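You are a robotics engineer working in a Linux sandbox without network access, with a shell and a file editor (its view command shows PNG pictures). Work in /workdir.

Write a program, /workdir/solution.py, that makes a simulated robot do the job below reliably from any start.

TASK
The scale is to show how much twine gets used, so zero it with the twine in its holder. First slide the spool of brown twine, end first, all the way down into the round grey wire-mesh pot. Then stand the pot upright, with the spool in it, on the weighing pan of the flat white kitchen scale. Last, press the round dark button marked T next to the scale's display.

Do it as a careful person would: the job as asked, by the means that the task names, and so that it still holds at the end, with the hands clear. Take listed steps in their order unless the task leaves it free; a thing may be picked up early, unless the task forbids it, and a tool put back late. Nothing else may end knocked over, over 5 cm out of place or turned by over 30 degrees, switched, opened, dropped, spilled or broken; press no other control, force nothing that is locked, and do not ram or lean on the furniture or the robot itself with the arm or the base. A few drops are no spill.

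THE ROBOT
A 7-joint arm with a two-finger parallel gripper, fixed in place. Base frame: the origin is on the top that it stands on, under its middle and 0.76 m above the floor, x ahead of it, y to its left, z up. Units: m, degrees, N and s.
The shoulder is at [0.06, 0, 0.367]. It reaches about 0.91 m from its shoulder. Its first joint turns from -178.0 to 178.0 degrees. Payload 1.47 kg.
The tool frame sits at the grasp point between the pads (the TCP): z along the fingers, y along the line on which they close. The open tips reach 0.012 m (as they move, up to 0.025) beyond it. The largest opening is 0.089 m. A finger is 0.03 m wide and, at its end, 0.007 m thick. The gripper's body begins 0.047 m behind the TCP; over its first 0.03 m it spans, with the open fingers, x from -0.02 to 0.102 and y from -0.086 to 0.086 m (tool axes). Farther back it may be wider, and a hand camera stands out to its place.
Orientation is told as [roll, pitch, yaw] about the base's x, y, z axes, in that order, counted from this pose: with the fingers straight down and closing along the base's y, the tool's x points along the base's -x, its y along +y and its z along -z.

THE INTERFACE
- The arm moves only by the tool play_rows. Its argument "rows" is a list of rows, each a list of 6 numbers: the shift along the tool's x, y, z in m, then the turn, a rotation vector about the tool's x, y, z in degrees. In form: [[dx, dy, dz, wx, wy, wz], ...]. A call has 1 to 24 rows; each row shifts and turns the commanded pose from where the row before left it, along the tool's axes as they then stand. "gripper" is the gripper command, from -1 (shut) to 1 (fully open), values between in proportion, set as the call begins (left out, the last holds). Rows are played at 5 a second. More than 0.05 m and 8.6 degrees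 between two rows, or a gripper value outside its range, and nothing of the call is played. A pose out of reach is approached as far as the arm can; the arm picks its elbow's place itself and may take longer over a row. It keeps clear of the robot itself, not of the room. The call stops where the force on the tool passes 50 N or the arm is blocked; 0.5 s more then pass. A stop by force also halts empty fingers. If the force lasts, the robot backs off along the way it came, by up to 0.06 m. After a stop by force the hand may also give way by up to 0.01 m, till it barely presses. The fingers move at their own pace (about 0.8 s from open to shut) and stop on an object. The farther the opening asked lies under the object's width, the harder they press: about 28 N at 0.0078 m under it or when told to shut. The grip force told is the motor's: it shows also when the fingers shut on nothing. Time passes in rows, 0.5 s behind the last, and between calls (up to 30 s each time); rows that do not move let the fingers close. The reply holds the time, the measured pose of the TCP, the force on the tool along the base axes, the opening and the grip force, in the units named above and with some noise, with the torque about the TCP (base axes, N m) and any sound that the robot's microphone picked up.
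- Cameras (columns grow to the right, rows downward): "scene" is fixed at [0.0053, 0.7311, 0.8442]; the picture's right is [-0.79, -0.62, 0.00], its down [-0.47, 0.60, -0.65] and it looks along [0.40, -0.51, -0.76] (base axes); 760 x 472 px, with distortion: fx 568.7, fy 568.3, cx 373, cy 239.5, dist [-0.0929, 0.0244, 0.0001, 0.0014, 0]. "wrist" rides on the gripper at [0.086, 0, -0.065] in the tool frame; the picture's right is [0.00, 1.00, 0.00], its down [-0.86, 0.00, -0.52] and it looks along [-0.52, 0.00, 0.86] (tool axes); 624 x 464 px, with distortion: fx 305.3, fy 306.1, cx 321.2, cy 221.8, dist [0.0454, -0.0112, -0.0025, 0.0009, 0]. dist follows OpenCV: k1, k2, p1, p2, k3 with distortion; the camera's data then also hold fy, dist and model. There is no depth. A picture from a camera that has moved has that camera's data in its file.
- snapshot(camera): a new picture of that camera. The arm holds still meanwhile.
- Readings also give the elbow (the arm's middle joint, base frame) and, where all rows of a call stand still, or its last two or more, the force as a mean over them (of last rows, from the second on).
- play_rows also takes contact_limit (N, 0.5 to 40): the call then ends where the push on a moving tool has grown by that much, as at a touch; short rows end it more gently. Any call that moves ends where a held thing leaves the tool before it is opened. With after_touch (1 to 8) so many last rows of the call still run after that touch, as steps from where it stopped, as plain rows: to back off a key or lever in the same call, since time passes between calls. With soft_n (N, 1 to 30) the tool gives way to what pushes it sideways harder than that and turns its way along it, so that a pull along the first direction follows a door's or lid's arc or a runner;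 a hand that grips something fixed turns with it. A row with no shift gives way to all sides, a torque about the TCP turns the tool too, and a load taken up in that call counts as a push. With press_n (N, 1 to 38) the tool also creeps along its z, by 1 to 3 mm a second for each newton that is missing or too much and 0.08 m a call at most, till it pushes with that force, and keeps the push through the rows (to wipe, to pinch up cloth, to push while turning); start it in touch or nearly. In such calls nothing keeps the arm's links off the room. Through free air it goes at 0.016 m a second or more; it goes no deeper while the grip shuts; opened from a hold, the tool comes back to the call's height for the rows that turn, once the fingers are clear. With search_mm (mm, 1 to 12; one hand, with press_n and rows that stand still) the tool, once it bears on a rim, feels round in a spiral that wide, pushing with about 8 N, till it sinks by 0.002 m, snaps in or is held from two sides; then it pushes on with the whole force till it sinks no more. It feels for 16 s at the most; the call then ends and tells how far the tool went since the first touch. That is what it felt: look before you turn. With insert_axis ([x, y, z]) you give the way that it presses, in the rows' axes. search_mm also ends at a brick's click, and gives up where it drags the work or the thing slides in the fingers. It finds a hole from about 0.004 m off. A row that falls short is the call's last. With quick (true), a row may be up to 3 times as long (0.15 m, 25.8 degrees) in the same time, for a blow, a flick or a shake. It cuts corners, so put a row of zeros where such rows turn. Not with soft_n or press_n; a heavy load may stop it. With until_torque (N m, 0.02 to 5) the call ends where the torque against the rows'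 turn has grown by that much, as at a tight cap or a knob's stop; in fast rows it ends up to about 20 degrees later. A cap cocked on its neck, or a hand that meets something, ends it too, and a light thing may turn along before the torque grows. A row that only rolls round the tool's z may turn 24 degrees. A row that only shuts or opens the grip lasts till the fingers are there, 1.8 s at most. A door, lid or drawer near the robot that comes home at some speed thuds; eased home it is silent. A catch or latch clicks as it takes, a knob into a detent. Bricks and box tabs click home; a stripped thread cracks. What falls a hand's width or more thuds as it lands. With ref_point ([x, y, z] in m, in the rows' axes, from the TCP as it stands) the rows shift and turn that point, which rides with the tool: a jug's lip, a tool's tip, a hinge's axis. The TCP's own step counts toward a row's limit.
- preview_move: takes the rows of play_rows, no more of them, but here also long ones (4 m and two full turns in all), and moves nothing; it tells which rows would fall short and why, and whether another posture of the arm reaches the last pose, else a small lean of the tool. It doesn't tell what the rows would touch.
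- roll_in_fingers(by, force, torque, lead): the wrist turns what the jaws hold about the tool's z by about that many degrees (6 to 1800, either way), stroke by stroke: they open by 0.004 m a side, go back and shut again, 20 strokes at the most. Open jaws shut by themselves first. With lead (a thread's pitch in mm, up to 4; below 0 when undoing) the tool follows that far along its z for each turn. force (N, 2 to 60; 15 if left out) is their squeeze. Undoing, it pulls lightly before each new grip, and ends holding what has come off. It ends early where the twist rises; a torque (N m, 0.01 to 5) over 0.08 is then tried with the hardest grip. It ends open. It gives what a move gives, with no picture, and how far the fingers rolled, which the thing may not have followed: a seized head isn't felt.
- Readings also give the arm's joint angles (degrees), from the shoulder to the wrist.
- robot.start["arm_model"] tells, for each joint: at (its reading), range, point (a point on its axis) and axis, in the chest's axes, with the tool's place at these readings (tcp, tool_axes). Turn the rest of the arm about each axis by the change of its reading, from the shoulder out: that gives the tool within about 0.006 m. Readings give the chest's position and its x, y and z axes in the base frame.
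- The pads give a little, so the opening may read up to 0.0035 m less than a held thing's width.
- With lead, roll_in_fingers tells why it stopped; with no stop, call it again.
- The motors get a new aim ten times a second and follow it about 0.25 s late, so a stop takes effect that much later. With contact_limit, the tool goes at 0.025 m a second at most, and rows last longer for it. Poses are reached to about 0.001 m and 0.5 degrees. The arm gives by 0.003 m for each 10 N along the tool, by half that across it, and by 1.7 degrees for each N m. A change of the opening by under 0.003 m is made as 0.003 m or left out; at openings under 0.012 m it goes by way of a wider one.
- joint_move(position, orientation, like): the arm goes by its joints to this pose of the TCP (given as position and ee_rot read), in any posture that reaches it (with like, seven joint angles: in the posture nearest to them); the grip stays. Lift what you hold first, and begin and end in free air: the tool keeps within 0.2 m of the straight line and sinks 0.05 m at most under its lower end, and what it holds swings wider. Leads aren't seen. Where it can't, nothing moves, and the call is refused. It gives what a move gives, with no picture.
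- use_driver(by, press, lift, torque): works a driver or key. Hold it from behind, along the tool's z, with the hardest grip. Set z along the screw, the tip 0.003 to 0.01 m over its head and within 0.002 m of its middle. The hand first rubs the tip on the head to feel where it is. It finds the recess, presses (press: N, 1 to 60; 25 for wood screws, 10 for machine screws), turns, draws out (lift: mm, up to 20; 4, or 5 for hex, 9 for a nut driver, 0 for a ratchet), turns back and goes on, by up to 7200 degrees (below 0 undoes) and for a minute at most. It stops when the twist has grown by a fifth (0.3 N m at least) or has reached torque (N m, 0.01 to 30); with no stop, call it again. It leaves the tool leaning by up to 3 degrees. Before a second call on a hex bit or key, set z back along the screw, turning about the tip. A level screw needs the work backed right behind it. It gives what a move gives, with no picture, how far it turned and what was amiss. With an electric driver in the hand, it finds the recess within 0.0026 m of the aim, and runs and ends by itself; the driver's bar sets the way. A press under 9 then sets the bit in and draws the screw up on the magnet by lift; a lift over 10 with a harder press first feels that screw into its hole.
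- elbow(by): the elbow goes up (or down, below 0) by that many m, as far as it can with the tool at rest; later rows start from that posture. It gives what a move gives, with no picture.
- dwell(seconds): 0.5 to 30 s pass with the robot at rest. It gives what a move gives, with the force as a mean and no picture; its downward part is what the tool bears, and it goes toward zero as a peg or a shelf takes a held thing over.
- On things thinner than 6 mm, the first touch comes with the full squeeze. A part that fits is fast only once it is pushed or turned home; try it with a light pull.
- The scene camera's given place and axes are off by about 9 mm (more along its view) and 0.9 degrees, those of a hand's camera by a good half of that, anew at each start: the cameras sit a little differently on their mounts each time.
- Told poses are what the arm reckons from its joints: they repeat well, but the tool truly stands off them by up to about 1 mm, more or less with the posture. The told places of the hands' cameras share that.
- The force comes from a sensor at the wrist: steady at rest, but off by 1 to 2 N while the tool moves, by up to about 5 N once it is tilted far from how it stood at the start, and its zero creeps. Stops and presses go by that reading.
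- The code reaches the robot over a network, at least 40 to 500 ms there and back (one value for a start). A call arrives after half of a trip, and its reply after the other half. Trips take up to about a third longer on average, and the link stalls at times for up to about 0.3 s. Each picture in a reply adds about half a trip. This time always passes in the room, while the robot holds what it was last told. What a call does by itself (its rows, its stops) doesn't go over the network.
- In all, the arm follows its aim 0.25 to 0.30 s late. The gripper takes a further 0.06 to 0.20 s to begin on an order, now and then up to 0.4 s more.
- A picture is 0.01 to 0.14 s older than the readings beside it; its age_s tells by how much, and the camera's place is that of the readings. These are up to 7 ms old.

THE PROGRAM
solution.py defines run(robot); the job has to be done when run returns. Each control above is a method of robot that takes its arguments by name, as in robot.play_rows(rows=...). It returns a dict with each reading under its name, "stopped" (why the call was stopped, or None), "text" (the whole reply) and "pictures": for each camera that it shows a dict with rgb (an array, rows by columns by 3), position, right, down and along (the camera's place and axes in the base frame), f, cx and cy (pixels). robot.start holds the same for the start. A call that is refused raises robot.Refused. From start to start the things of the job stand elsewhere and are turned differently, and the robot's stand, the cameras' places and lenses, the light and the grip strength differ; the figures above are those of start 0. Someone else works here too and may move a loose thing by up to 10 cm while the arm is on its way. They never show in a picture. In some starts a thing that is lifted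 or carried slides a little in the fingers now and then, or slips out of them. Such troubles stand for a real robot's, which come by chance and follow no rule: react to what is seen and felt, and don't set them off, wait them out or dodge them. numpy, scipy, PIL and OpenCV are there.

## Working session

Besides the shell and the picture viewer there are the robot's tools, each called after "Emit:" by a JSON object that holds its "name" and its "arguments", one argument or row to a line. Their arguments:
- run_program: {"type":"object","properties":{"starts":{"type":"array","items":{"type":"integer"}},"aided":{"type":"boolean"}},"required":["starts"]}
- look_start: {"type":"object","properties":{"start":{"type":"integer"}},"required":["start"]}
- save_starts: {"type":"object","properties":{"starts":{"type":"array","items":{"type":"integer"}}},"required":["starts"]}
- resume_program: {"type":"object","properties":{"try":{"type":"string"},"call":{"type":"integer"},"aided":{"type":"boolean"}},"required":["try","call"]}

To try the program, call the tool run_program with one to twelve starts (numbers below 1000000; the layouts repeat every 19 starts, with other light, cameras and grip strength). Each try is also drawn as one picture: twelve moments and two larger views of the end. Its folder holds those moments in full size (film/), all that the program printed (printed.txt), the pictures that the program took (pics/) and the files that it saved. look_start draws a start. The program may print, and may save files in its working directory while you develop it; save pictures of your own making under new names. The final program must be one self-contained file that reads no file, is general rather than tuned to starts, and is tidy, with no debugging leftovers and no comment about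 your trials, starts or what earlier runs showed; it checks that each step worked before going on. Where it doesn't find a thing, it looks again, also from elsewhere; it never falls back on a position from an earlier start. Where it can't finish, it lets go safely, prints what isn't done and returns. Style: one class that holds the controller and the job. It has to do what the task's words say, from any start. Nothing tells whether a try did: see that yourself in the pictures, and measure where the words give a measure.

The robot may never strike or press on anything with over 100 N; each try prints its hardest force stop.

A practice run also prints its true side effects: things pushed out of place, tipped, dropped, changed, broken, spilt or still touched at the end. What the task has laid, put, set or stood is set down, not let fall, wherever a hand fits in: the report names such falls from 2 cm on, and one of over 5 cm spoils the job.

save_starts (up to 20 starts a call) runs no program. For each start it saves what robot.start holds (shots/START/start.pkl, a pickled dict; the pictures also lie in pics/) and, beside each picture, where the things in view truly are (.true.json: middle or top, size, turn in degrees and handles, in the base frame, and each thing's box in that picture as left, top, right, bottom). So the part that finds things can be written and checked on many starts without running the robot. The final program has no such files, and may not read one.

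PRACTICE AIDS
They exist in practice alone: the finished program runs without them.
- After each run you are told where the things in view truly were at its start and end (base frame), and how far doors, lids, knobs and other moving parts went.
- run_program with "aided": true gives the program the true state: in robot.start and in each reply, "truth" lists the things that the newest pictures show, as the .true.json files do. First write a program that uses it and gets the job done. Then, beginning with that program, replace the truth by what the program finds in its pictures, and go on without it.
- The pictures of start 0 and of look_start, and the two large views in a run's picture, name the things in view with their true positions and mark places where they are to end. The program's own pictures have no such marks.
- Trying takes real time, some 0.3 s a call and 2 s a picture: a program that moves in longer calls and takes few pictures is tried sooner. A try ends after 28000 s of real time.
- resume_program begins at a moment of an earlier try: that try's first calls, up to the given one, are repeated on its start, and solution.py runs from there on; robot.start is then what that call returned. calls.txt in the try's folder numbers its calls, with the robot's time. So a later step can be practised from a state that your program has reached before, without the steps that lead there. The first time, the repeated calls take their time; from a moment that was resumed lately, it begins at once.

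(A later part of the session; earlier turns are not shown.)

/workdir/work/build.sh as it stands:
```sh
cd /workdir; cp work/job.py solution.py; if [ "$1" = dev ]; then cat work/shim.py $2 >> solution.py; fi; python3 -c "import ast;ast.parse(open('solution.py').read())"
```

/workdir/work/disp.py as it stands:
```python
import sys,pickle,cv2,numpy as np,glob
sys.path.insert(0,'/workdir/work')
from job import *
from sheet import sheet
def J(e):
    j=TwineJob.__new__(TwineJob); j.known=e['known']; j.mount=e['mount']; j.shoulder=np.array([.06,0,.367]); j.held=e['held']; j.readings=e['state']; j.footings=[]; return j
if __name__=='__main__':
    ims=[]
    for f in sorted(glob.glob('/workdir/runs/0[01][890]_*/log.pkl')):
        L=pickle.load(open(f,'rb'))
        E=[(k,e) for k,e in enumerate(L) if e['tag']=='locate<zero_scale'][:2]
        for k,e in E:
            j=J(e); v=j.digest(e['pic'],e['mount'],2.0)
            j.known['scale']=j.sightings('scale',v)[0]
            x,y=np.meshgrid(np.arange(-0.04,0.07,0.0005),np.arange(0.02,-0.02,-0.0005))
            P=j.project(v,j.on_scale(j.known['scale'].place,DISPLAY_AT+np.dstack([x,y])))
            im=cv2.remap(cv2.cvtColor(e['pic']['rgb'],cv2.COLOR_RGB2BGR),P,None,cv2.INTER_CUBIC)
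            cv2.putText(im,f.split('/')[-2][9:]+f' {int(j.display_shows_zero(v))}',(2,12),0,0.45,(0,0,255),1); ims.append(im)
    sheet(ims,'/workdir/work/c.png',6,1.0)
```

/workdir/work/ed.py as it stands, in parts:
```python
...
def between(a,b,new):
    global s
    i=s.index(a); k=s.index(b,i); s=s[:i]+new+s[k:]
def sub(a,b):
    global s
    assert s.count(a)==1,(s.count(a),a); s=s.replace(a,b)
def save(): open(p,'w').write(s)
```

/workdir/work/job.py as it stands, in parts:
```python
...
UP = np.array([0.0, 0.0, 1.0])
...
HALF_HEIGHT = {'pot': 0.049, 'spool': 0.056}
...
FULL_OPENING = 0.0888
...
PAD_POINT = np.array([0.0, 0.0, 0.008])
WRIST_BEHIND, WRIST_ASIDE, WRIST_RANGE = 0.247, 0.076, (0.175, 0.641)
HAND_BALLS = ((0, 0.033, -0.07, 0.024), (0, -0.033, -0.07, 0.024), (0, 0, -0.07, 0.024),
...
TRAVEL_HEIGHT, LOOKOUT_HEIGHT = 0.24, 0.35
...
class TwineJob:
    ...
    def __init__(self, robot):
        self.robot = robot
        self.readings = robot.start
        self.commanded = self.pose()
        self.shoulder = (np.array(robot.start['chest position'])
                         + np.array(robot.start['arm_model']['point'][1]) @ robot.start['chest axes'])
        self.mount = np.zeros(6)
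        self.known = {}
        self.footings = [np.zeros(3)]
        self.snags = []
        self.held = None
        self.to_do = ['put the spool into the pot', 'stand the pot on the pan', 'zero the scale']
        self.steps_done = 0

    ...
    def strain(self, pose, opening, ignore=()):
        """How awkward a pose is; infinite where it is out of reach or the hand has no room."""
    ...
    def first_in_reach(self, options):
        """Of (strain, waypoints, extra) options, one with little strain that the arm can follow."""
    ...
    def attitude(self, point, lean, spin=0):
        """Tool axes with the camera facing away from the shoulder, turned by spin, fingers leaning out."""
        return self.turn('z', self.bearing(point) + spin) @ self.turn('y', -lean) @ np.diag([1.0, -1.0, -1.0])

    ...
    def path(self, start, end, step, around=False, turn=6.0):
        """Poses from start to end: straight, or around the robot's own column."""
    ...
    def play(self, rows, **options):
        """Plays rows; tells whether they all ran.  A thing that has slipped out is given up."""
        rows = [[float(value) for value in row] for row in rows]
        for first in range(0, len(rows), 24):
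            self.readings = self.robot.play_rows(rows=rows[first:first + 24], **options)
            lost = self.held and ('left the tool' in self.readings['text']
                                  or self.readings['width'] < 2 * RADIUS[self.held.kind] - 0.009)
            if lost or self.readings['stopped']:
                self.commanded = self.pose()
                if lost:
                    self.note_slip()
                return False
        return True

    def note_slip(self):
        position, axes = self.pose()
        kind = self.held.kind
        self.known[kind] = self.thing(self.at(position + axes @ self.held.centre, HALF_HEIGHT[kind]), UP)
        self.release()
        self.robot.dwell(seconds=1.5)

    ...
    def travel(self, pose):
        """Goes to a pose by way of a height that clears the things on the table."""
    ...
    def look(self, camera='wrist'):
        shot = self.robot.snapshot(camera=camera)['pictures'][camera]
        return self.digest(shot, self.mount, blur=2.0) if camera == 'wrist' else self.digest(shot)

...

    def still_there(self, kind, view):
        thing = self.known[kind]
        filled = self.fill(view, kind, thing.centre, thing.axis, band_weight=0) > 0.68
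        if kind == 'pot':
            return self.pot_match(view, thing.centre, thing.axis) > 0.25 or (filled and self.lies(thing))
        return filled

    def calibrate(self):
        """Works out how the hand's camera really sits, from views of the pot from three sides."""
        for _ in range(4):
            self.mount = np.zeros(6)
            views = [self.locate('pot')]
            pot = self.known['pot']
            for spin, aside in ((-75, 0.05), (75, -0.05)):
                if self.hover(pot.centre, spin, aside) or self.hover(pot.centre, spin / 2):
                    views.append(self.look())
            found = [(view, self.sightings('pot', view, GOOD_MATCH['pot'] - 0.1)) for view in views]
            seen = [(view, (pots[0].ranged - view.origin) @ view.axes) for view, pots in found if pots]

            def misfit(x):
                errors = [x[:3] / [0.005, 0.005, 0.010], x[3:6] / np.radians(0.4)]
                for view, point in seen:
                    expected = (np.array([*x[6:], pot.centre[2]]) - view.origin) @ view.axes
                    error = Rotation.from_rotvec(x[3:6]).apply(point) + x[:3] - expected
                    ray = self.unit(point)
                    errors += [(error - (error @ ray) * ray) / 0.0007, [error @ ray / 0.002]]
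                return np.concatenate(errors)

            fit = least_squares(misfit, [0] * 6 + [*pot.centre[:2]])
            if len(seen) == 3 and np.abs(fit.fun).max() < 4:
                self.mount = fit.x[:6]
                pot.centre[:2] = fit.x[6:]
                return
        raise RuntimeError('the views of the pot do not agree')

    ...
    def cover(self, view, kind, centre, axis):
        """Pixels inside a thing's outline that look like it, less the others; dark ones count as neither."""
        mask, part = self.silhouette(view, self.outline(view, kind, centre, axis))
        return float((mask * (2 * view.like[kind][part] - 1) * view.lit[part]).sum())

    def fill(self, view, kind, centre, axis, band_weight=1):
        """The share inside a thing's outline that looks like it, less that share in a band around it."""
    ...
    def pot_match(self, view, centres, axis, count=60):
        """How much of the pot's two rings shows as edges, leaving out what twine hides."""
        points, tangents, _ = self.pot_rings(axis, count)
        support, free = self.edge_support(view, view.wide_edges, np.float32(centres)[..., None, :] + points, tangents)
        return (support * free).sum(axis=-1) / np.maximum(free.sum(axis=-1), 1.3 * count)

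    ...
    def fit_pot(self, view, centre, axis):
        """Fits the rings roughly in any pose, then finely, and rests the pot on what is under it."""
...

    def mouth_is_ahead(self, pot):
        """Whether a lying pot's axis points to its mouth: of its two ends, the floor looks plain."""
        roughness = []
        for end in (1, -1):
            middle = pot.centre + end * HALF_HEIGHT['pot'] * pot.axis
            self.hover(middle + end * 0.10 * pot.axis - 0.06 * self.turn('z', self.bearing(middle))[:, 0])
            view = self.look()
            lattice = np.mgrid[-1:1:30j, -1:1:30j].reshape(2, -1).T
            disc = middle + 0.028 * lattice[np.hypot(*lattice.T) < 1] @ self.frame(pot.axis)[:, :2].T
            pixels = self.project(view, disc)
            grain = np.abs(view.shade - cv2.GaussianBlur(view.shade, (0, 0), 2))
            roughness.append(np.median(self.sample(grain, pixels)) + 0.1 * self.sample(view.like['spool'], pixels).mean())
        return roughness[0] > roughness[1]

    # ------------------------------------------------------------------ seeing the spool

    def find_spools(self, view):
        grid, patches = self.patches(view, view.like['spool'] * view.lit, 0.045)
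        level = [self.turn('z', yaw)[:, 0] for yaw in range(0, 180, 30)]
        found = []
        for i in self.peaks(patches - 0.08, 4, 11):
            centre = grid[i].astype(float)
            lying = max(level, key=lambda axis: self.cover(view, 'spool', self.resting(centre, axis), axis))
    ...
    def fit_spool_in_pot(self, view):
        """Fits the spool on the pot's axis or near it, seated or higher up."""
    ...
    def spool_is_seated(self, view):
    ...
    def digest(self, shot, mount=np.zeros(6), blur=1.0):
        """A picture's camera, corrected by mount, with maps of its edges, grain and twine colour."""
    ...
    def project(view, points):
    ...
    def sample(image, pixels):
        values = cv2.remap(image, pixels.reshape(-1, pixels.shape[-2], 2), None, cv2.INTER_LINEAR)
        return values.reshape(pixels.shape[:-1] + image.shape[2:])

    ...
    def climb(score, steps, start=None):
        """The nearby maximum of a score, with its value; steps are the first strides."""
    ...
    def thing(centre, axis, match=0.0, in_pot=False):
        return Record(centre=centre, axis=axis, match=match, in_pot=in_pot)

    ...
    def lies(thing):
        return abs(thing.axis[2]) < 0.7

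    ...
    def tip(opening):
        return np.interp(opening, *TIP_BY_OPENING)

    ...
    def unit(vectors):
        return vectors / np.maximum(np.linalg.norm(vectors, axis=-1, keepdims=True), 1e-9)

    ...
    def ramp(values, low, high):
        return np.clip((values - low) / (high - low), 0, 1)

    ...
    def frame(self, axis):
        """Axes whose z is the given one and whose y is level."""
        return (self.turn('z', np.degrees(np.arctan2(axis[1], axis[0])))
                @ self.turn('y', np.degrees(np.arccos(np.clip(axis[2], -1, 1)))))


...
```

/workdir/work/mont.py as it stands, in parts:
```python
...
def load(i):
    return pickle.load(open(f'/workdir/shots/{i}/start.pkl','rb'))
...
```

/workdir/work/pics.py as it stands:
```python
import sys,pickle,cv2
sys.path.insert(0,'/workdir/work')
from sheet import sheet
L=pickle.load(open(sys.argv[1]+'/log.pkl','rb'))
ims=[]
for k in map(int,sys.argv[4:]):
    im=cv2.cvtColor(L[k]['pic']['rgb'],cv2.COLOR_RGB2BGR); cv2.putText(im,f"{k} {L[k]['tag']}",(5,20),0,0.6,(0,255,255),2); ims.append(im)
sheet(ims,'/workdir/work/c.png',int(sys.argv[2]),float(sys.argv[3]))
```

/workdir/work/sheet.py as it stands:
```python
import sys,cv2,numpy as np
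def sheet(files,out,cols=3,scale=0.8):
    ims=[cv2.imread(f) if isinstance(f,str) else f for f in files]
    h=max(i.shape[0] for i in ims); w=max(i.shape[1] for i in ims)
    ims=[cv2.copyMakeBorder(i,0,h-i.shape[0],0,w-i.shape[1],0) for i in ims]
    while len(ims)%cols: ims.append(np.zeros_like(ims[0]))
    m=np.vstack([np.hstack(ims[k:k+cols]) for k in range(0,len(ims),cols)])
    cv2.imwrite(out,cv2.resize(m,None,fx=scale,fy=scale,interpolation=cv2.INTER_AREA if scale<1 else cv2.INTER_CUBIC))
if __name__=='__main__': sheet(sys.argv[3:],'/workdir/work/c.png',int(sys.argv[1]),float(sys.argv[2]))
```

```bash
cd /workdir; tail -52 runs/020_start1/out.txt | cut -c1-220; python3 - <<E
import pickle
L=pickle.load(open('runs/020_start1/log.pkl','rb'))
for k,e in enumerate(L): print(k,e['tag'],end=' | ')
E
```

```text
    #327 play_ 689.2 [0.2765, -0.1712, 0.2396] [0.0, 0.1, 141.5] F [0.1, 0.4, 0.2] w 0.0888 0.1 q [-33, -33, -6, 162, -4, 51, 3]  
    #328 pic 88 wrist mouth_is_ahead<stand_pot_up
    #329 play_ 692.5 [0.4973, -0.3717, 0.2399] [-0.1, 0.0, 139.7] F [-0.1, 0.3, 0.3] w 0.0888 0.0 q [-33, 25, -8, 99, 4, 56, -3]  
    #330 pic 89 wrist mouth_is_ahead<stand_pot_up
mouth_is_ahead False (0s)
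plan_pick ('pot', None) (0s)
plan_pick ('pot', ('lean', 85, 'spins', -3, 0)) (2s)
    #332 play_ 697.3 [0.4632, -0.3256, 0.2406] [9.8, -4.7, 136.8] F [0.3, 0.4, -0.1] w 0.0888 0.0 q [-25, 19, -11, 107, -6, 60, 10]  
    #333 play_ 703.1 [0.4641, -0.324, 0.1221] [9.8, -4.8, 136.8] F [0.2, 0.4, 0.2] w 0.0888 0.1 q [-28, 31, -9, 111, -7, 45, 12]  
    #334 play_ 704.3 [0.4643, -0.324, 0.118] [9.8, -4.8, 136.8] F [0.3, 0.4, 0.3] w 0.0888 0.0 q [-28, 31, -9, 111, -7, 44, 12]  
    #335 pic 90 wrist look_again<pick
still_there (np.True_, 0.49) (0s)
look_again pot [ 0.433 -0.31   0.04 ] ax [ 0.74 -0.67  0.  ] m 0.69 err [ 3.7 -0.3  0. ] tilt 90 (0s)
    #336 play_ 706.2 [0.4643, -0.324, 0.118] [9.8, -4.8, 136.8] F [0.3, 0.3, 0.4] w 0.0888 0.0 q [-28, 31, -9, 111, -7, 44, 12]  
    #337 play_ 707.4 [0.4632, -0.3257, 0.1169] [10.5, -4.9, 136.7] F [0.0, 0.3, 0.0] w 0.0888 0.0 q [-27, 32, -9, 111, -7, 45, 13]  
    #338 play_ 711.2 [0.4549, -0.3289, 0.0469] [10.5, -4.9, 136.7] F [0.1, 0.5, 0.3] w 0.0888 0.1 q [-28, 40, -9, 111, -7, 36, 13]  
    #339 pic 91 wrist pick<stand_pot_up
still_there (np.True_, 0.3) (0s)
    #340 play_ 714.1 [0.4549, -0.3288, 0.0471] [10.5, -4.9, 136.7] F [0.2, 0.6, 1.0] w 0.0799 19.9 q [-28, 40, -9, 111, -7, 36, 13]  
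    #341 play_ 715.7 [0.4552, -0.3295, 0.0823] [10.5, -4.9, 136.7] F [0.0, 0.4, -1.2] w 0.0799 19.8 q [-28, 35, -9, 112, -7, 40, 12]  
pick True (2s)
    #342 play_ 721.5 [0.4261, -0.3025, 0.1156] [-5.6, 82.4, 134.5] F [0.6, 5.6, 36.8] w 0.0792 20.3 q [14, 91, -41, 139, 32, -92, 61]  
    #343 play_ 722.9 [0.4267, -0.3016, 0.1153] [-7.6, 82.3, 132.6] F [-0.4, 0.6, 0.4] w 0.0792 19.9 q [16, 92, -42, 139, 33, -91, 63] stopped in row 1: the force on the tool passed its limit at  
carry False (0s)
    #344 play_ 724.5 [0.425, -0.3044, 0.1152] [-6.4, 82.2, 133.4] F [-0.2, 5.7, 35.6] w 0.0792 20.0 q [18, 95, -43, 140, 34, -89, 67]  
    #345 play_ 725.7 [0.424, -0.3056, 0.1155] [-2.3, 82.1, 137.5] F [-0.6, 1.1, 1.2] w 0.0792 20.3 q [18, 95, -43, 140, 33, -89, 66] stopped in row 1: the force on the tool passed its limit at  
carry False (0s)
    #346 play_ 727.9 [0.3798, -0.3254, 0.1159] [-23.6, 82.4, 94.6] F [7.6, 2.0, 36.0] w 0.0792 19.8 q [19, 85, -33, 142, 51, -74, 58]  
    #347 play_ 729.3 [0.3792, -0.3241, 0.1165] [-21.5, 83.1, 96.8] F [-0.1, 0.9, 1.1] w 0.0792 19.8 q [19, 85, -32, 142, 52, -74, 57] stopped in row 1: the force on the tool passed its limit at  
carry False (0s)
    #348 play_ 731.7 [0.3804, -0.281, 0.1167] [2.0, 84.8, 125.7] F [2.7, -8.5, 29.4] w 0.0792 19.8 q [38, 94, -33, 147, 58, -67, 67]  
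    #349 play_ 733.5 [0.3803, -0.2794, 0.1166] [0.9, 85.2, 124.8] F [-0.6, -0.2, -0.1] w 0.0792 20.2 q [53, 103, -34, 149, 59, -54, 78] stopped in row 1: the force on the tool passed its limit at  
carry False (0s)
    #350 play_ 736.1 [0.3383, -0.3582, 0.1142] [-19.4, 82.6, 92.5] F [4.2, 7.7, 27.8] w 0.0792 19.6 q [36, 102, -40, 147, 51, -54, 80]  
    #351 play_ 737.3 [0.3326, -0.362, 0.1165] [-17.2, 84.8, 93.6] F [6.7, 8.5, 45.1] w 0.0792 20.4 q [35, 102, -39, 145, 56, -54, 76]  
carry False (0s)
    #352 play_ 738.6 [0.3301, -0.3631, 0.1167] [-26.1, 84.7, 84.4] F [-0.1, 0.4, 0.0] w 0.0788 20.4 q [34, 101, -38, 145, 56, -55, 76] stopped in row 2: the force on the tool passed its limit at  
carry False (0s)
    #353 play_ 740.1 [0.3371, -0.362, 0.1149] [-13.5, 83.7, 98.0] F [2.5, -2.6, 27.4] w 0.0788 20.6 q [34, 100, -39, 145, 53, -56, 76]  
    #354 play_ 741.5 [0.3329, -0.3624, 0.1157] [-15.1, 84.5, 96.2] F [5.1, -2.6, 47.2] w 0.0788 19.8 q [34, 102, -39, 145, 55, -56, 76]  
carry False (0s)
    #355 play_ 742.8 [0.3319, -0.3622, 0.116] [-21.0, 84.5, 90.2] F [-0.3, 0.4, 1.0] w 0.0788 19.5 q [34, 101, -39, 145, 55, -56, 76] stopped in row 2: the force on the tool passed its limit at  
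carry False (0s)
    #356 play_ 745.3 [0.3784, -0.2803, 0.1147] [13.6, 84.3, 137.3] F [-1.2, -9.4, 26.8] w 0.0792 19.9 q [44, 98, -34, 148, 58, -61, 71]  
    #357 play_ 746.8 [0.3784, -0.2795, 0.1135] [4.0, 84.4, 127.6] F [-0.3, 0.2, -0.5] w 0.0788 20.6 q [46, 99, -34, 148, 58, -59, 73] stopped in row 1: the force on the tool passed its limit at  
carry False (0s)
    #358 play_ 748.8 [0.4227, -0.3041, 0.1119] [0.3, 82.5, 140.0] F [-3.2, 4.5, 24.7] w 0.0784 19.5 q [33, 109, -47, 142, 39, -78, 84]  
    #359 play_ 749.9 [0.4223, -0.305, 0.1134] [-3.7, 84.1, 136.0] F [-6.1, 8.9, 40.8] w 0.0784 19.1 q [33, 110, -47, 141, 42, -78, 83]  
carry False (0s)
    #360 play_ 751.3 [0.422, -0.3053, 0.1132] [-5.2, 84.2, 134.4] F [-0.4, 0.7, 0.7] w 0.0784 19.7 q [33, 110, -46, 141, 42, -79, 83] stopped in row 2: the force on the tool changed by as much a 
    #361 play_ 753.0 [0.4219, -0.3053, 0.1131] [-5.5, 84.1, 134.1] F [-0.2, 0.4, 0.6] w 0.0888 0.1 q [33, 110, -46, 141, 42, -79, 83]  
    #362 play_ 755.0 [0.3875, -0.2758, 0.1421] [-5.5, 84.1, 134.2] F [-0.2, 0.5, 0.5] w 0.0888 0.0 q [36, 106, -43, 152, 43, -84, 86]  
0 locate<calibrate | 1 calibrate<work | 2 calibrate<work | 3 locate<work | 4 locate<work | 5 locate<fill_pot | 6 look_again<pick | 7 pick<fill_pot | 8 locate<work | 9 locate<fill_pot | 10 look_again<pick | 11 pick<fill_pot | 12 slide_in<fill_pot | 13 locate<work | 14 look_again<pick | 15 pick<move_pot_to_pan | 16 locate<work | 17 look_again<pick | 18 pick<move_pot_to_pan | 19 move_pot_to_pan<work | 20 edge<g | 21 edge<g | 22 locate<work | 23 locate<work | 24 guesses<locate | 25 locate<work | 26 locate<work | 27 mouth_is_ahead<stand_pot_up | 28 mouth_is_ahead<stand_pot_up | 29 look_again<pick | 30 pick<stand_pot_up | 31 locate<work | 32 mouth_is_ahead<stand_pot_up |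 33 mouth_is_ahead<stand_pot_up | 34 look_again<pick | 35 locate<work | 36 mouth_is_ahead<stand_pot_up | 37 mouth_is_ahead<stand_pot_up | 38 look_again<pick | 39 pick<stand_pot_up | 40 locate<work | 41 mouth_is_ahead<stand_pot_up | 42 mouth_is_ahead<stand_pot_up | 43 look_again<pick | 44 locate<work | 45 mouth_is_ahead<stand_pot_up | 46 mouth_is_ahead<stand_pot_up | 47 look_again<pick | 48 locate<work | 49 mouth_is_ahead<stand_pot_up | 50 mouth_is_ahead<stand_pot_up | 51 look_again<pick | 52 pick<stand_pot_up | 53 locate<work | 54 mouth_is_ahead<stand_pot_up | 55 mouth_is_ahead<stand_pot_up | 56 look_again<pick | 57 pick<stand_pot_up | 58 locate<work | 59 mouth_is_ahead<stand_pot_up | 60 mouth_is_ahead<stand_pot_up | 61 look_again<pick | 62 pick<stand_pot_up | 63 locate<work | 64 mouth_is_ahead<stand_pot_up | 65 mouth_is_ahead<stand_pot_up | 66 look_again<pick | 67 pick<stand_pot_up | 68 locate<work | 69 mouth_is_ahead<stand_pot_up | 70 mouth_is_ahead<stand_pot_up | 71 look_again<pick | 72 pick<stand_pot_up | 73 locate<work | 74 mouth_is_ahead<stand_pot_up | 75 mouth_is_ahead<stand_pot_up | 76 look_again<pick | 77 locate<work | 78 mouth_is_ahead<stand_pot_up | 79 mouth_is_ahead<stand_pot_up | 80 look_again<pick | 81 pick<stand_pot_up | 82 locate<work | 83 mouth_is_ahead<stand_pot_up | 84 mouth_is_ahead<stand_pot_up | 85 look_again<pick | 86 pick<stand_pot_up | 87 locate<work | 88 mouth_is_ahead<stand_pot_up | 89 mouth_is_ahead<stand_pot_up | 90 look_again<pick | 91 pick<stand_pot_up | 
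```

```bash
cd /workdir; ls runs/020_start1 runs/020_start1/film; python3 work/pics.py runs/020_start1 3 0.75 26 27 28 32 33 87 88 89 91
```

```text
runs/020_start1:
calls.txt
film
film.png
log.pkl
out.txt
pics
printed.txt
solution.py

runs/020_start1/film:
00_0s.png
01_44s.png
02_67s.png
03_107s.png
04_138s.png
05_182s.png
06_236s.png
07_331s.png
08_419s.png
09_576s.png
10_676s.png
11_755s.png
```

View /workdir/work/c.png

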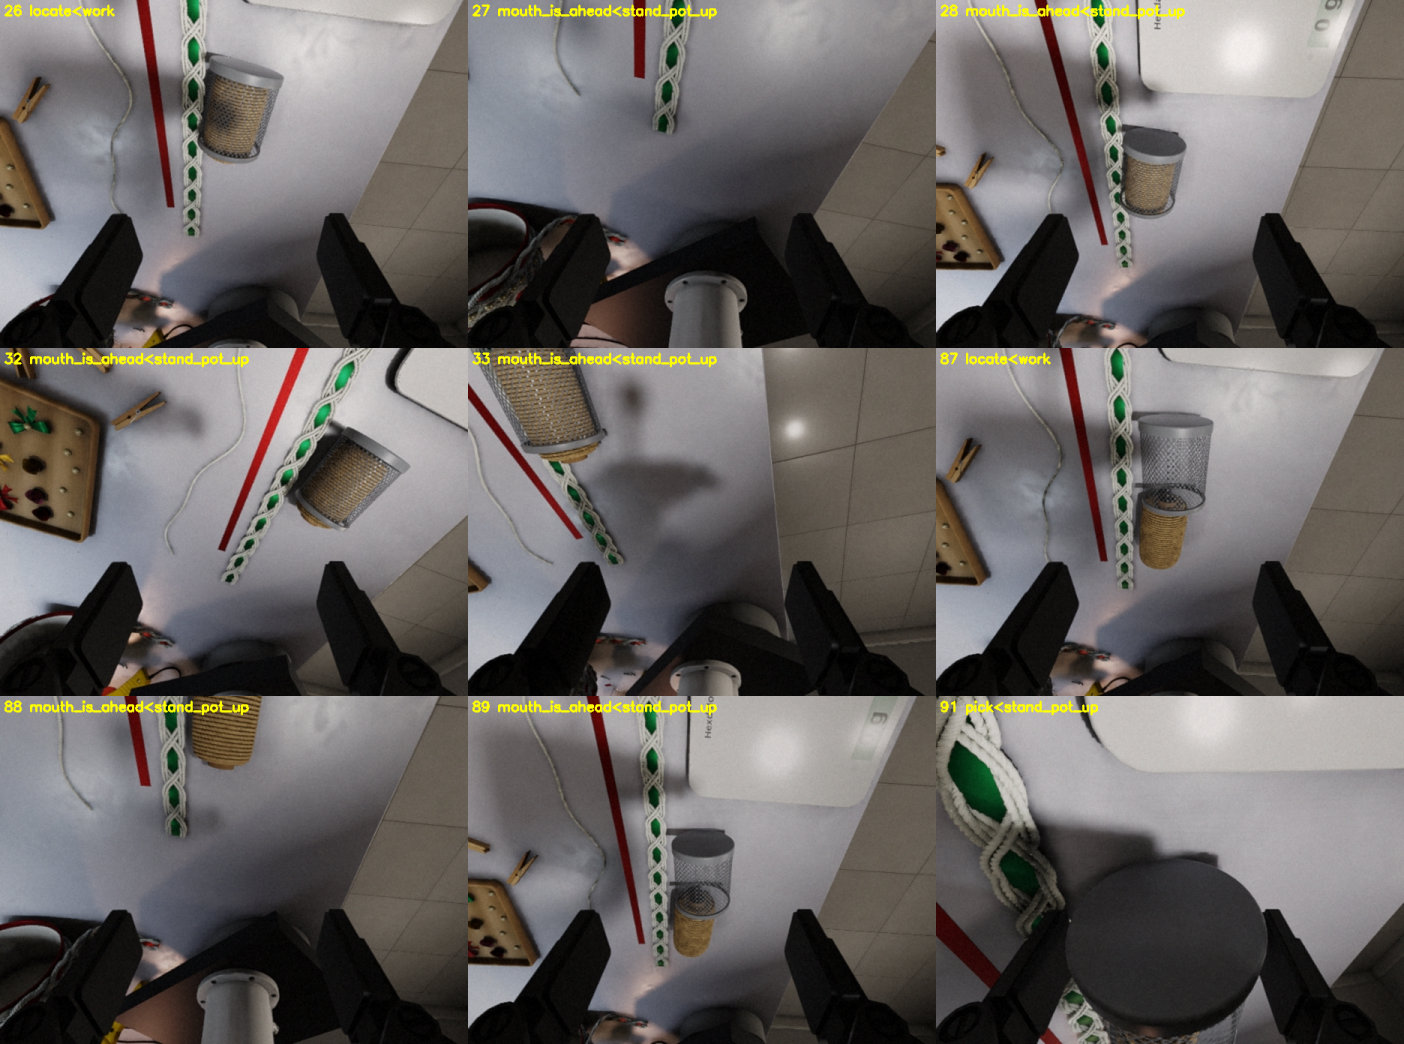

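```bash
cd /workdir; python3 - <<E
import json,glob,collections,numpy as np
S=collections.defaultdict(list)
for s in range(19):
    T={}
    for f in glob.glob(f'shots/{s}/**/*.true.json',recursive=True):
        d=json.load(open(f))
        for t in (d if isinstance(d,list) else d.get('things',d)): T[t['name']]=t
    if s==0: print(list(T.values())[0])
    P={n:np.array(T[n]['centre'][:2]) for n in ('pen pot','cord spool','kitchen scale tare button') if n in T}
    for n,t in T.items():
        if 'centre' not in t or 'size' not in t: continue
        c=np.array(t['centre'])
        def seg(a,b):
            u=np.clip((c[:2]-a)@(b-a)/((b-a)@(b-a)),0,1); return np.linalg.norm(a+u*(b-a)-c[:2])
        v=list(P.values())
        d=min(seg(v[i],v[j]) for i in range(len(v)) for j in range(i)) if len(v)>1 else -1
        S[n].append((s,round(c[2]+t['size'][2]/2,3),round(d,2)))
for n,v in S.items(): print(n,len(v),'top',max(x[1] for x in v),'mindist',sorted(x[2] for x in v)[:4])
E
```

```text
{'name': 'cord spool', 'centre': [0.212, 0.221, 0.056], 'size': [0.065, 0.064, 0.112], 'yaw': -154.0, 'tilt': 0, 'foot_top_z': [0.0, 0.112], 'box': [445, 283, 489, 345]}
cord spool 19 top 0.112 mindist [np.float64(0.0), np.float64(0.0), np.float64(0.0), np.float64(0.0)]
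pen pot 19 top 0.098 mindist [np.float64(0.0), np.float64(0.0), np.float64(0.0), np.float64(0.0)]
kitchen scale 5 top 0.018 mindist [np.float64(0.03), np.float64(0.04), np.float64(0.04), np.float64(0.06)]
clothes peg 4 top 0.01 mindist [np.float64(0.28), np.float64(0.34), np.float64(0.38), np.float64(0.41)]
flat-back pearl 3 top 0.008 mindist [np.float64(0.38), np.float64(0.46), np.float64(0.51)]
ribbon rose 4 top 0.016 mindist [np.float64(0.42), np.float64(0.48), np.float64(0.5), np.float64(0.55)]
unfinished rope basket 4 top 0.144 mindist [np.float64(0.28), np.float64(0.36), np.float64(0.46), np.float64(0.46)]
trim tray 4 top 0.018 mindist [np.float64(0.42), np.float64(0.48), np.float64(0.51), np.float64(0.56)]
ribbon bow 3 top 0.012 mindist [np.float64(0.45), np.float64(0.5), np.float64(0.59)]
glue gun 1 top 0.132 mindist [np.float64(0.39)]
```

```bash
cd /workdir; python3 work/ev.py runs/020_start{3,8,6}; python3 - <<E
import pickle,sys,cv2
sys.path.insert(0,'work')
from sheet import sheet
ims=[]
for r in (3,8,6):
    L=pickle.load(open(f'runs/020_start{r}/log.pkl','rb'))
    k0=[k for k,e in enumerate(L) if e['tag'].startswith(('rim','edge','<lambda'))or 'rim' in e['tag'] or 'lambda' in e['tag']]
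    print(r,k0,[(k,e['tag']) for k,e in enumerate(L)][k0[0]:k0[0]+14])
    for k in (k0[0],k0[0]+1,k0[0]+2):
        im=cv2.cvtColor(L[k]['pic']['rgb'],cv2.COLOR_RGB2BGR); im=cv2.resize(im,(624,464)); cv2.putText(im,f"{r}/{k} {L[k]['tag']}",(5,20),0,0.6,(0,255,255),2); ims.append(im)
sheet(ims,'work/c.png',3,0.75)
E
```

```text
020_start3 P cal W P S plan-5/4,0 st0.01 pickF P S(z0.0) planNone/ plan-40/24,0 st0.94 again(z0.0) pickF P S(e4)(z0.0) planNone/ ~pv plan55/25,-15 st1.0 again(e4)(z0.0) st0.98 down P S plan0/-2,0 st0.99 SLIP PRE rim ([0.24, -0.354, 0.049], 0) ([0.239, -0.335, 0.148], 180) P in.56(e12) ?s ?w ?s ?w ?s ?w ?s ?w ?s ?w ?s ?w ?s
020_start8 P(e4) cal W P S plan0/3,0 st0.3 pickF P S(z0.0) planNone/ plan55/-13,-15 st0.98 again(z0.0) st0.94 down P S plan0/0,0 st0.97 SLIP PRE rim ([0.468, -0.348, 0.049], 0) ([0.457, -0.358, 0.128], 28) P in.51(e14) ?s ?w ?s ?w ?s ?w ?s ?w ?s ?w ?s ?w ?s
020_start6 P cal W P S plan0/2,0 st0.99 SLIP carryF P S plan0/-5,0 st0.98 SLIP carryF P S(z0.0) planNone/ ~pv ~pv ~pv ~pv ~pv ~pv ~pv plan-50/30,30 st0.98 again(z0.0) st1.0 down P S plan0/-1,0 st0.98 SLIP PRE rim ([0.306, -0.29, 0.039], 91) ([0.211, -0.264, 0.033], 92) P(z0.0) mouthT planNone/ plan-45/34,-44 st0.13 again(z0.0) st-0.06 SLIP pickF P(z0.0) mouthF planNone/ planNone/
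3 [20, 21] [(20, 'rim<g'), (21, 'rim<g'), (22, 'locate<work'), (23, 'locate<fill_pot'), (24, 'locate<fill_pot'), (25, 'guesses<locate'), (26, 'locate<fill_pot'), (27, 'locate<fill_pot'), (28, 'guesses<locate'), (29, 'guesses<locate'), (30, 'locate<fill_pot'), (31, 'guesses<locate'), (32, 'guesses<locate'), (33, 'locate<fill_pot')]
8 [17, 18] [(17, 'rim<g'), (18, 'rim<g'), (19, 'locate<work'), (20, 'locate<fill_pot'), (21, 'locate<fill_pot'), (22, 'guesses<locate'), (23, 'locate<fill_pot'), (24, 'locate<fill_pot'), (25, 'guesses<locate'), (26, 'guesses<locate'), (27, 'locate<fill_pot'), (28, 'guesses<locate'), (29, 'guesses<locate'), (30, 'locate<fill_pot')]
6 [22, 23] [(22, 'rim<g'), (23, 'rim<g'), (24, 'locate<work'), (25, 'locate<work'), (26, 'mouth_is_ahead<stand_pot_up'), (27, 'mouth_is_ahead<stand_pot_up'), (28, 'look_again<pick'), (29, 'pick<stand_pot_up'), (30, 'locate<work'), (31, 'mouth_is_ahead<stand_pot_up'), (32, 'mouth_is_ahead<stand_pot_up')]
```

View /workdir/work/c.png

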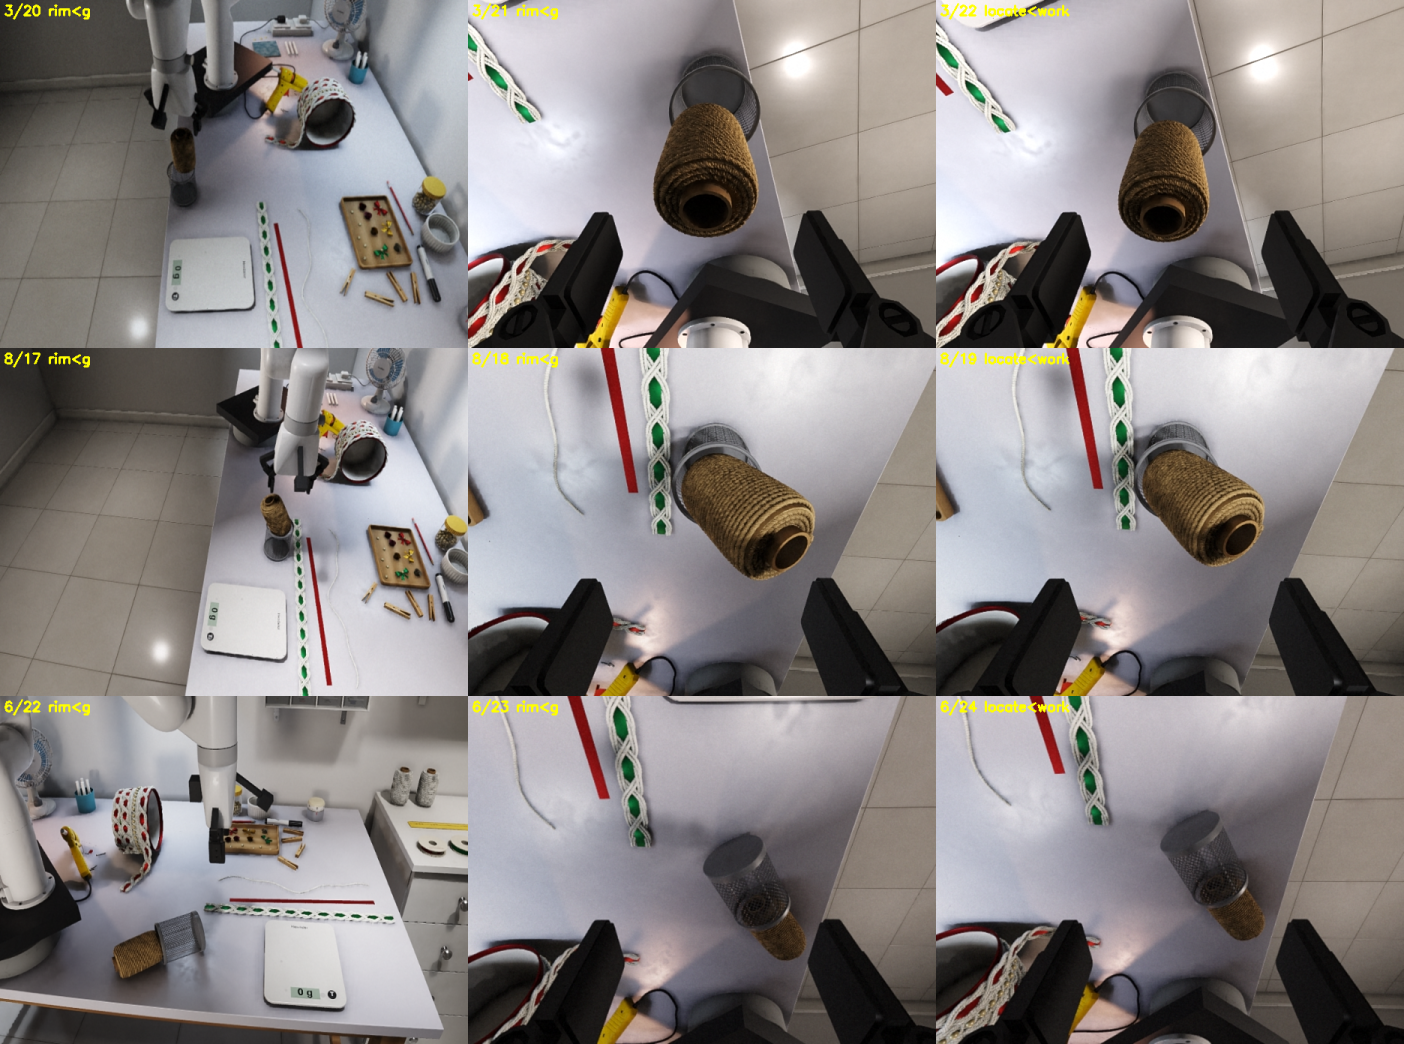

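```bash
cd /workdir/work; cp job.py job_v3.py; cat ed.py; python3 - <<'E'
from ed import *
between("    def fit_spool_in_pot(self, view):","    def spool_is_seated(self, view):",'''    def fit_spool_in_pot(self, view):
        """Fits the spool seated in the pot or stuck higher up; the higher, the more it may stray and tip."""
        seat, axis = self.seat(), self.known['pot'].axis

        def placed(x):
            rise = np.clip(x[2], 0, 0.09)
            play = self.ramp(rise, 0.03, 0.07)
            stray = np.clip(x[:2], -0.006 - 0.025 * play, 0.006 + 0.025 * play)
            return seat + [*stray, rise], self.unit(axis + play * np.array([*np.clip(x[3:], -0.8, 0.8), 0]))

        def score(x):
            return self.cover(view, 'spool', *placed(x))

        fits = [self.climb(score, [0.002, 0.002, 0.006, 0.1, 0.1], [0, 0, rise, 0, 0]) for rise in (0, 0.075)]
        spools = [self.thing(*placed(x), self.fill(view, 'spool', *placed(x)), in_pot=True) for x, _ in fits]
        return max(spools, key=lambda spool: spool.match)

''')
save()
E
cat > t_inpot.py <<'E'
from disp import *
import re
from multiprocessing import Pool
def one(f):
    out=[]
    L=pickle.load(open(f,'rb'))
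    for k,e in enumerate(L):
        if e['tag']!='locate<work' or e['cam']!='wrist' or 'cord spool' not in e['truth'] or 'pen pot' not in e['truth']: continue
        P,S=e['truth']['pen pot'],e['truth']['cord spool']
        if P.get('tilt',0)>10: continue
        if np.linalg.norm(np.array(e['state']['position'][:2])-P['centre'][:2])>.12: continue
        j=J(e); v=j.digest(e['pic'],e['mount'],2.0)
        j.known['pot']=j.fit_pot(v,np.array(P['centre'],float),UP)
        s=j.fit_spool_in_pot(v)
        d=np.linalg.norm(np.array(P['centre'][:2])-S['centre'][:2])
        out.append((f.split('/')[-2],k,d<.04,round(s.match,2),np.round((s.centre-S['centre'])*1e3).tolist(),round(np.degrees(np.arccos(s.axis[2]))),S['tilt'],round(S['centre'][2]-P['centre'][2],3),round(d,3)))
    return out
if __name__=='__main__':
    R=sum(Pool(2).map(one,sorted(glob.glob('/workdir/runs/0*/log.pkl'))),[])
    I=[r for r in R if r[2]]; O=[r for r in R if not r[2]]
    print(len(I),len(O))
    print('in, low'); [print(r) for r in sorted(I,key=lambda r:r[3])[:8]]
    print('in, err'); [print(r) for r in sorted(I,key=lambda r:-np.abs(r[4]).max())[:10]]
    print('out, high'); [print(r) for r in sorted(O,key=lambda r:-r[3])[:6]]
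E
time python3 t_inpot.py
```

```text
p='/workdir/work/job.py'; s=open(p).read()
def between(a,b,new):
    global s
    i=s.index(a); k=s.index(b,i); s=s[:i]+new+s[k:]
def sub(a,b):
    global s
    assert s.count(a)==1,(s.count(a),a); s=s.replace(a,b)
def save(): open(p,'w').write(s)
128 130
in, low
('012_start32', 22, np.True_, 0.74, [-3.0, -4.0, 0.0], 0, 0, 0.011, np.float64(0.003))
('012_start32', 26, np.True_, 0.8, [-2.0, -2.0, 0.0], 0, 0, 0.011, np.float64(0.001))
('010_start11', 13, np.True_, 0.81, [-1.0, 1.0, 0.0], 0, 0, 0.011, np.float64(0.003))
('019_start16', 17, np.True_, 0.81, [2.0, -3.0, 0.0], 0, 0, 0.011, np.float64(0.002))
('017_start11', 18, np.True_, 0.82, [-3.0, 1.0, 0.0], 0, 0, 0.011, np.float64(0.001))
('019_start10', 56, np.True_, 0.82, [-4.0, -1.0, 2.0], 0, 180, 0.011, np.float64(0.004))
('010_start16', 10, np.True_, 0.83, [2.0, -4.0, 0.0], 0, 0, 0.011, np.float64(0.002))
('010_start16', 14, np.True_, 0.83, [-0.0, -0.0, 0.0], 0, 0, 0.011, np.float64(0.001))
in, err
('016_start7', 16, np.True_, 0.87, [-3.0, -1.0, 5.0], 0, 180, 0.011, np.float64(0.001))
('008_start0', 9, np.True_, 0.87, [-3.0, -4.0, 0.0], 0, 0, 0.011, np.float64(0.002))
('009_start1', 9, np.True_, 0.87, [-4.0, 3.0, 0.0], 0, 0, 0.011, np.float64(0.0))
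('009_start4', 9, np.True_, 0.88, [-4.0, -1.0, 1.0], 0, 0, 0.011, np.float64(0.002))
('010_start16', 10, np.True_, 0.83, [2.0, -4.0, 0.0], 0, 0, 0.011, np.float64(0.002))
('010_start7', 13, np.True_, 0.87, [-4.0, -1.0, 0.0], 0, 0, 0.011, np.float64(0.001))
('010_start9', 9, np.True_, 0.89, [-2.0, -4.0, 0.0], 0, 0, 0.011, np.float64(0.001))
('012_start26', 15, np.True_, 0.86, [-4.0, 0.0, 0.0], 0, 0, 0.011, np.float64(0.001))
('012_start32', 22, np.True_, 0.74, [-3.0, -4.0, 0.0], 0, 0, 0.011, np.float64(0.003))
('016_start7', 20, np.True_, 0.88, [-4.0, -1.0, 0.0], 0, 180, 0.011, np.float64(0.0))
out, high
('016_start9', 6, np.False_, 0.52, [65.0, 14.0, 87.0], 20, 90, -0.016, np.float64(0.09))
('016_start2', 6, np.False_, 0.5, [83.0, 11.0, 97.0], 41, 90, -0.016, np.float64(0.117))
('012_start26', 6, np.False_, 0.49, [65.0, -4.0, 72.0], 27, 20, 0.009, np.float64(0.1))
('016_start2', 10, np.False_, 0.49, [80.0, 17.0, 98.0], 39, 90, -0.017, np.float64(0.113))
('015_start13', 6, np.False_, 0.47, [92.0, 46.0, 97.0], 29, 90, -0.016, np.float64(0.139))
('012_start32', 14, np.False_, 0.46, [26.0, 53.0, 74.0], 40, 0, 0.007, np.float64(0.101))
real	0m35.511s
user	1m5.154s
sys	0m2.105s
```

```bash
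cd /workdir/work; cat >> t_inpot.py <<'E'
    print('perched'); [print(r) for r in I if r[7]>.02]
E
python3 t_inpot.py | tail -4; grep -a "fit_spool_in_pot" ../runs/008_start0/out.txt ../runs/009_start1/out.txt ../runs/010_start7/out.txt | head
```

```text
('012_start32', 14, np.False_, 0.46, [26.0, 53.0, 74.0], 40, 0, 0.007, np.float64(0.101))
perched
('020_start3', 22, np.True_, 0.96, [-1.0, -2.0, 2.0], 2, 180, 0.099, np.float64(0.019))
('020_start8', 19, np.True_, 0.97, [-1.0, 1.0, -1.0], 29, 28, 0.079, np.float64(0.015))
```

```bash
cd /workdir/work; python3 - <<'E'
from ed import *
sub("""        spools = [self.thing(*placed(x), self.fill(view, 'spool', *placed(x)), in_pot=True) for x, _ in fits]
        return max(spools, key=lambda spool: spool.match)
""","""        spools = [self.thing(*placed(x), in_pot=True) for x, _ in fits]
        for spool in spools:
            spool.match = self.fill(view, 'spool', spool.centre, spool.axis) - 1.5 * (spool.centre[2] - seat[2])
        return max(spools, key=lambda spool: spool.match)
""")
between("    def mouth_is_ahead(self, pot):","    # ------------------------------------------------------------------ seeing the spool",'''    def mouth_is_ahead(self, pot):
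        """Whether a lying pot's axis points to its mouth: the floor looks plain, the mouth shows mesh or twine."""
        lattice = np.mgrid[-1:1:30j, -1:1:30j].reshape(2, -1).T
        disc = 0.028 * lattice[np.hypot(*lattice.T) < 1] @ self.frame(pot.axis)[:, :2].T
        evidence = 0.0
        for end in (1, -1):
            middle = pot.centre + end * HALF_HEIGHT['pot'] * pot.axis
            options = []
            for axes in (self.attitude(middle, lean, spin) for lean in range(-15, 61, 15) for spin in range(-90, 91, 30)):
                sight, camera = axes @ CAMERA_ALONG, axes @ CAMERA_AT
                pose = middle - camera + sight * (TRAVEL_HEIGHT + camera[2] - middle[2]) / sight[2], axes
                facing = -end * pot.axis @ sight
                if facing > 0.3:
                    options.append((self.strain(pose, FULL_OPENING) - 10 * facing, [pose], facing))
            way, facing = self.first_in_reach(options)
            if way and self.travel(way[0]):
                view = self.look()
                pattern = self.sample(view.like['pot'], self.project(view, middle + disc)).mean()
                evidence += end * facing * (pattern - 0.25)
        return evidence > 0

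''')
sub("""WRIST_BEHIND, WRIST_ASIDE""","""CAMERA_AT, CAMERA_ALONG = np.array([0.086, 0.0, -0.065]), np.array([-0.52, 0.0, 0.86])
WRIST_BEHIND, WRIST_ASIDE""")
between("    def still_there(self, kind, view):","    def calibrate(self):",'''    def still_there(self, kind, view):
        thing = self.known[kind]
        if kind == 'pot':
            return self.lies(thing) or self.pot_match(view, thing.centre, thing.axis) > 0.25
        return self.fill(view, kind, thing.centre, thing.axis, band_weight=0) > 0.68

''')
sub("""                if lost:
                    self.note_slip()
                return False
""","""                if lost:
                    self.note_slip()
                elif not options:
                    self.note_bump()
                return False
""")
sub("""    def note_slip(self):""","""    def note_bump(self):
        self.bumps += 1
        if self.bumps >= 3:
            raise RuntimeError('the arm keeps running into something')

    def note_slip(self):""")
sub("""        self.snags = []
""","""        self.snags = []
        self.bumps = 0
""")
save()
E
grep -h -o "stopped[^']*" ../runs/01[2-9]*/out.txt ../runs/020*/out.txt | sed 's/[0-9]\+/N/g' | sort | uniq -c | sort -rn | head -20
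```

```text
     43 stopped in row N: the force on the tool changed by as much a 
     39 stopped in row N: the force on the tool changed by as much  
     13 stopped in row N: the held thing left the tool; the commande 
      7 stopped in row N: the force on the tool passed its limit at  
      4 stopped in row N: the force on the tool changed by as much  click
      2 stopped in row N: the held thing left the tool; the command 
      1 stopped in row N: the arm was blocked (arm near the robot
```

```bash
cd /workdir; (cat work/pre_mishap.py; echo "MODE=['empty','full','rim','rim','edge']") > /tmp/pre.py; bash work/build.sh dev /tmp/pre.py; python3 -c "import solution"
```

```text
(no output)
```

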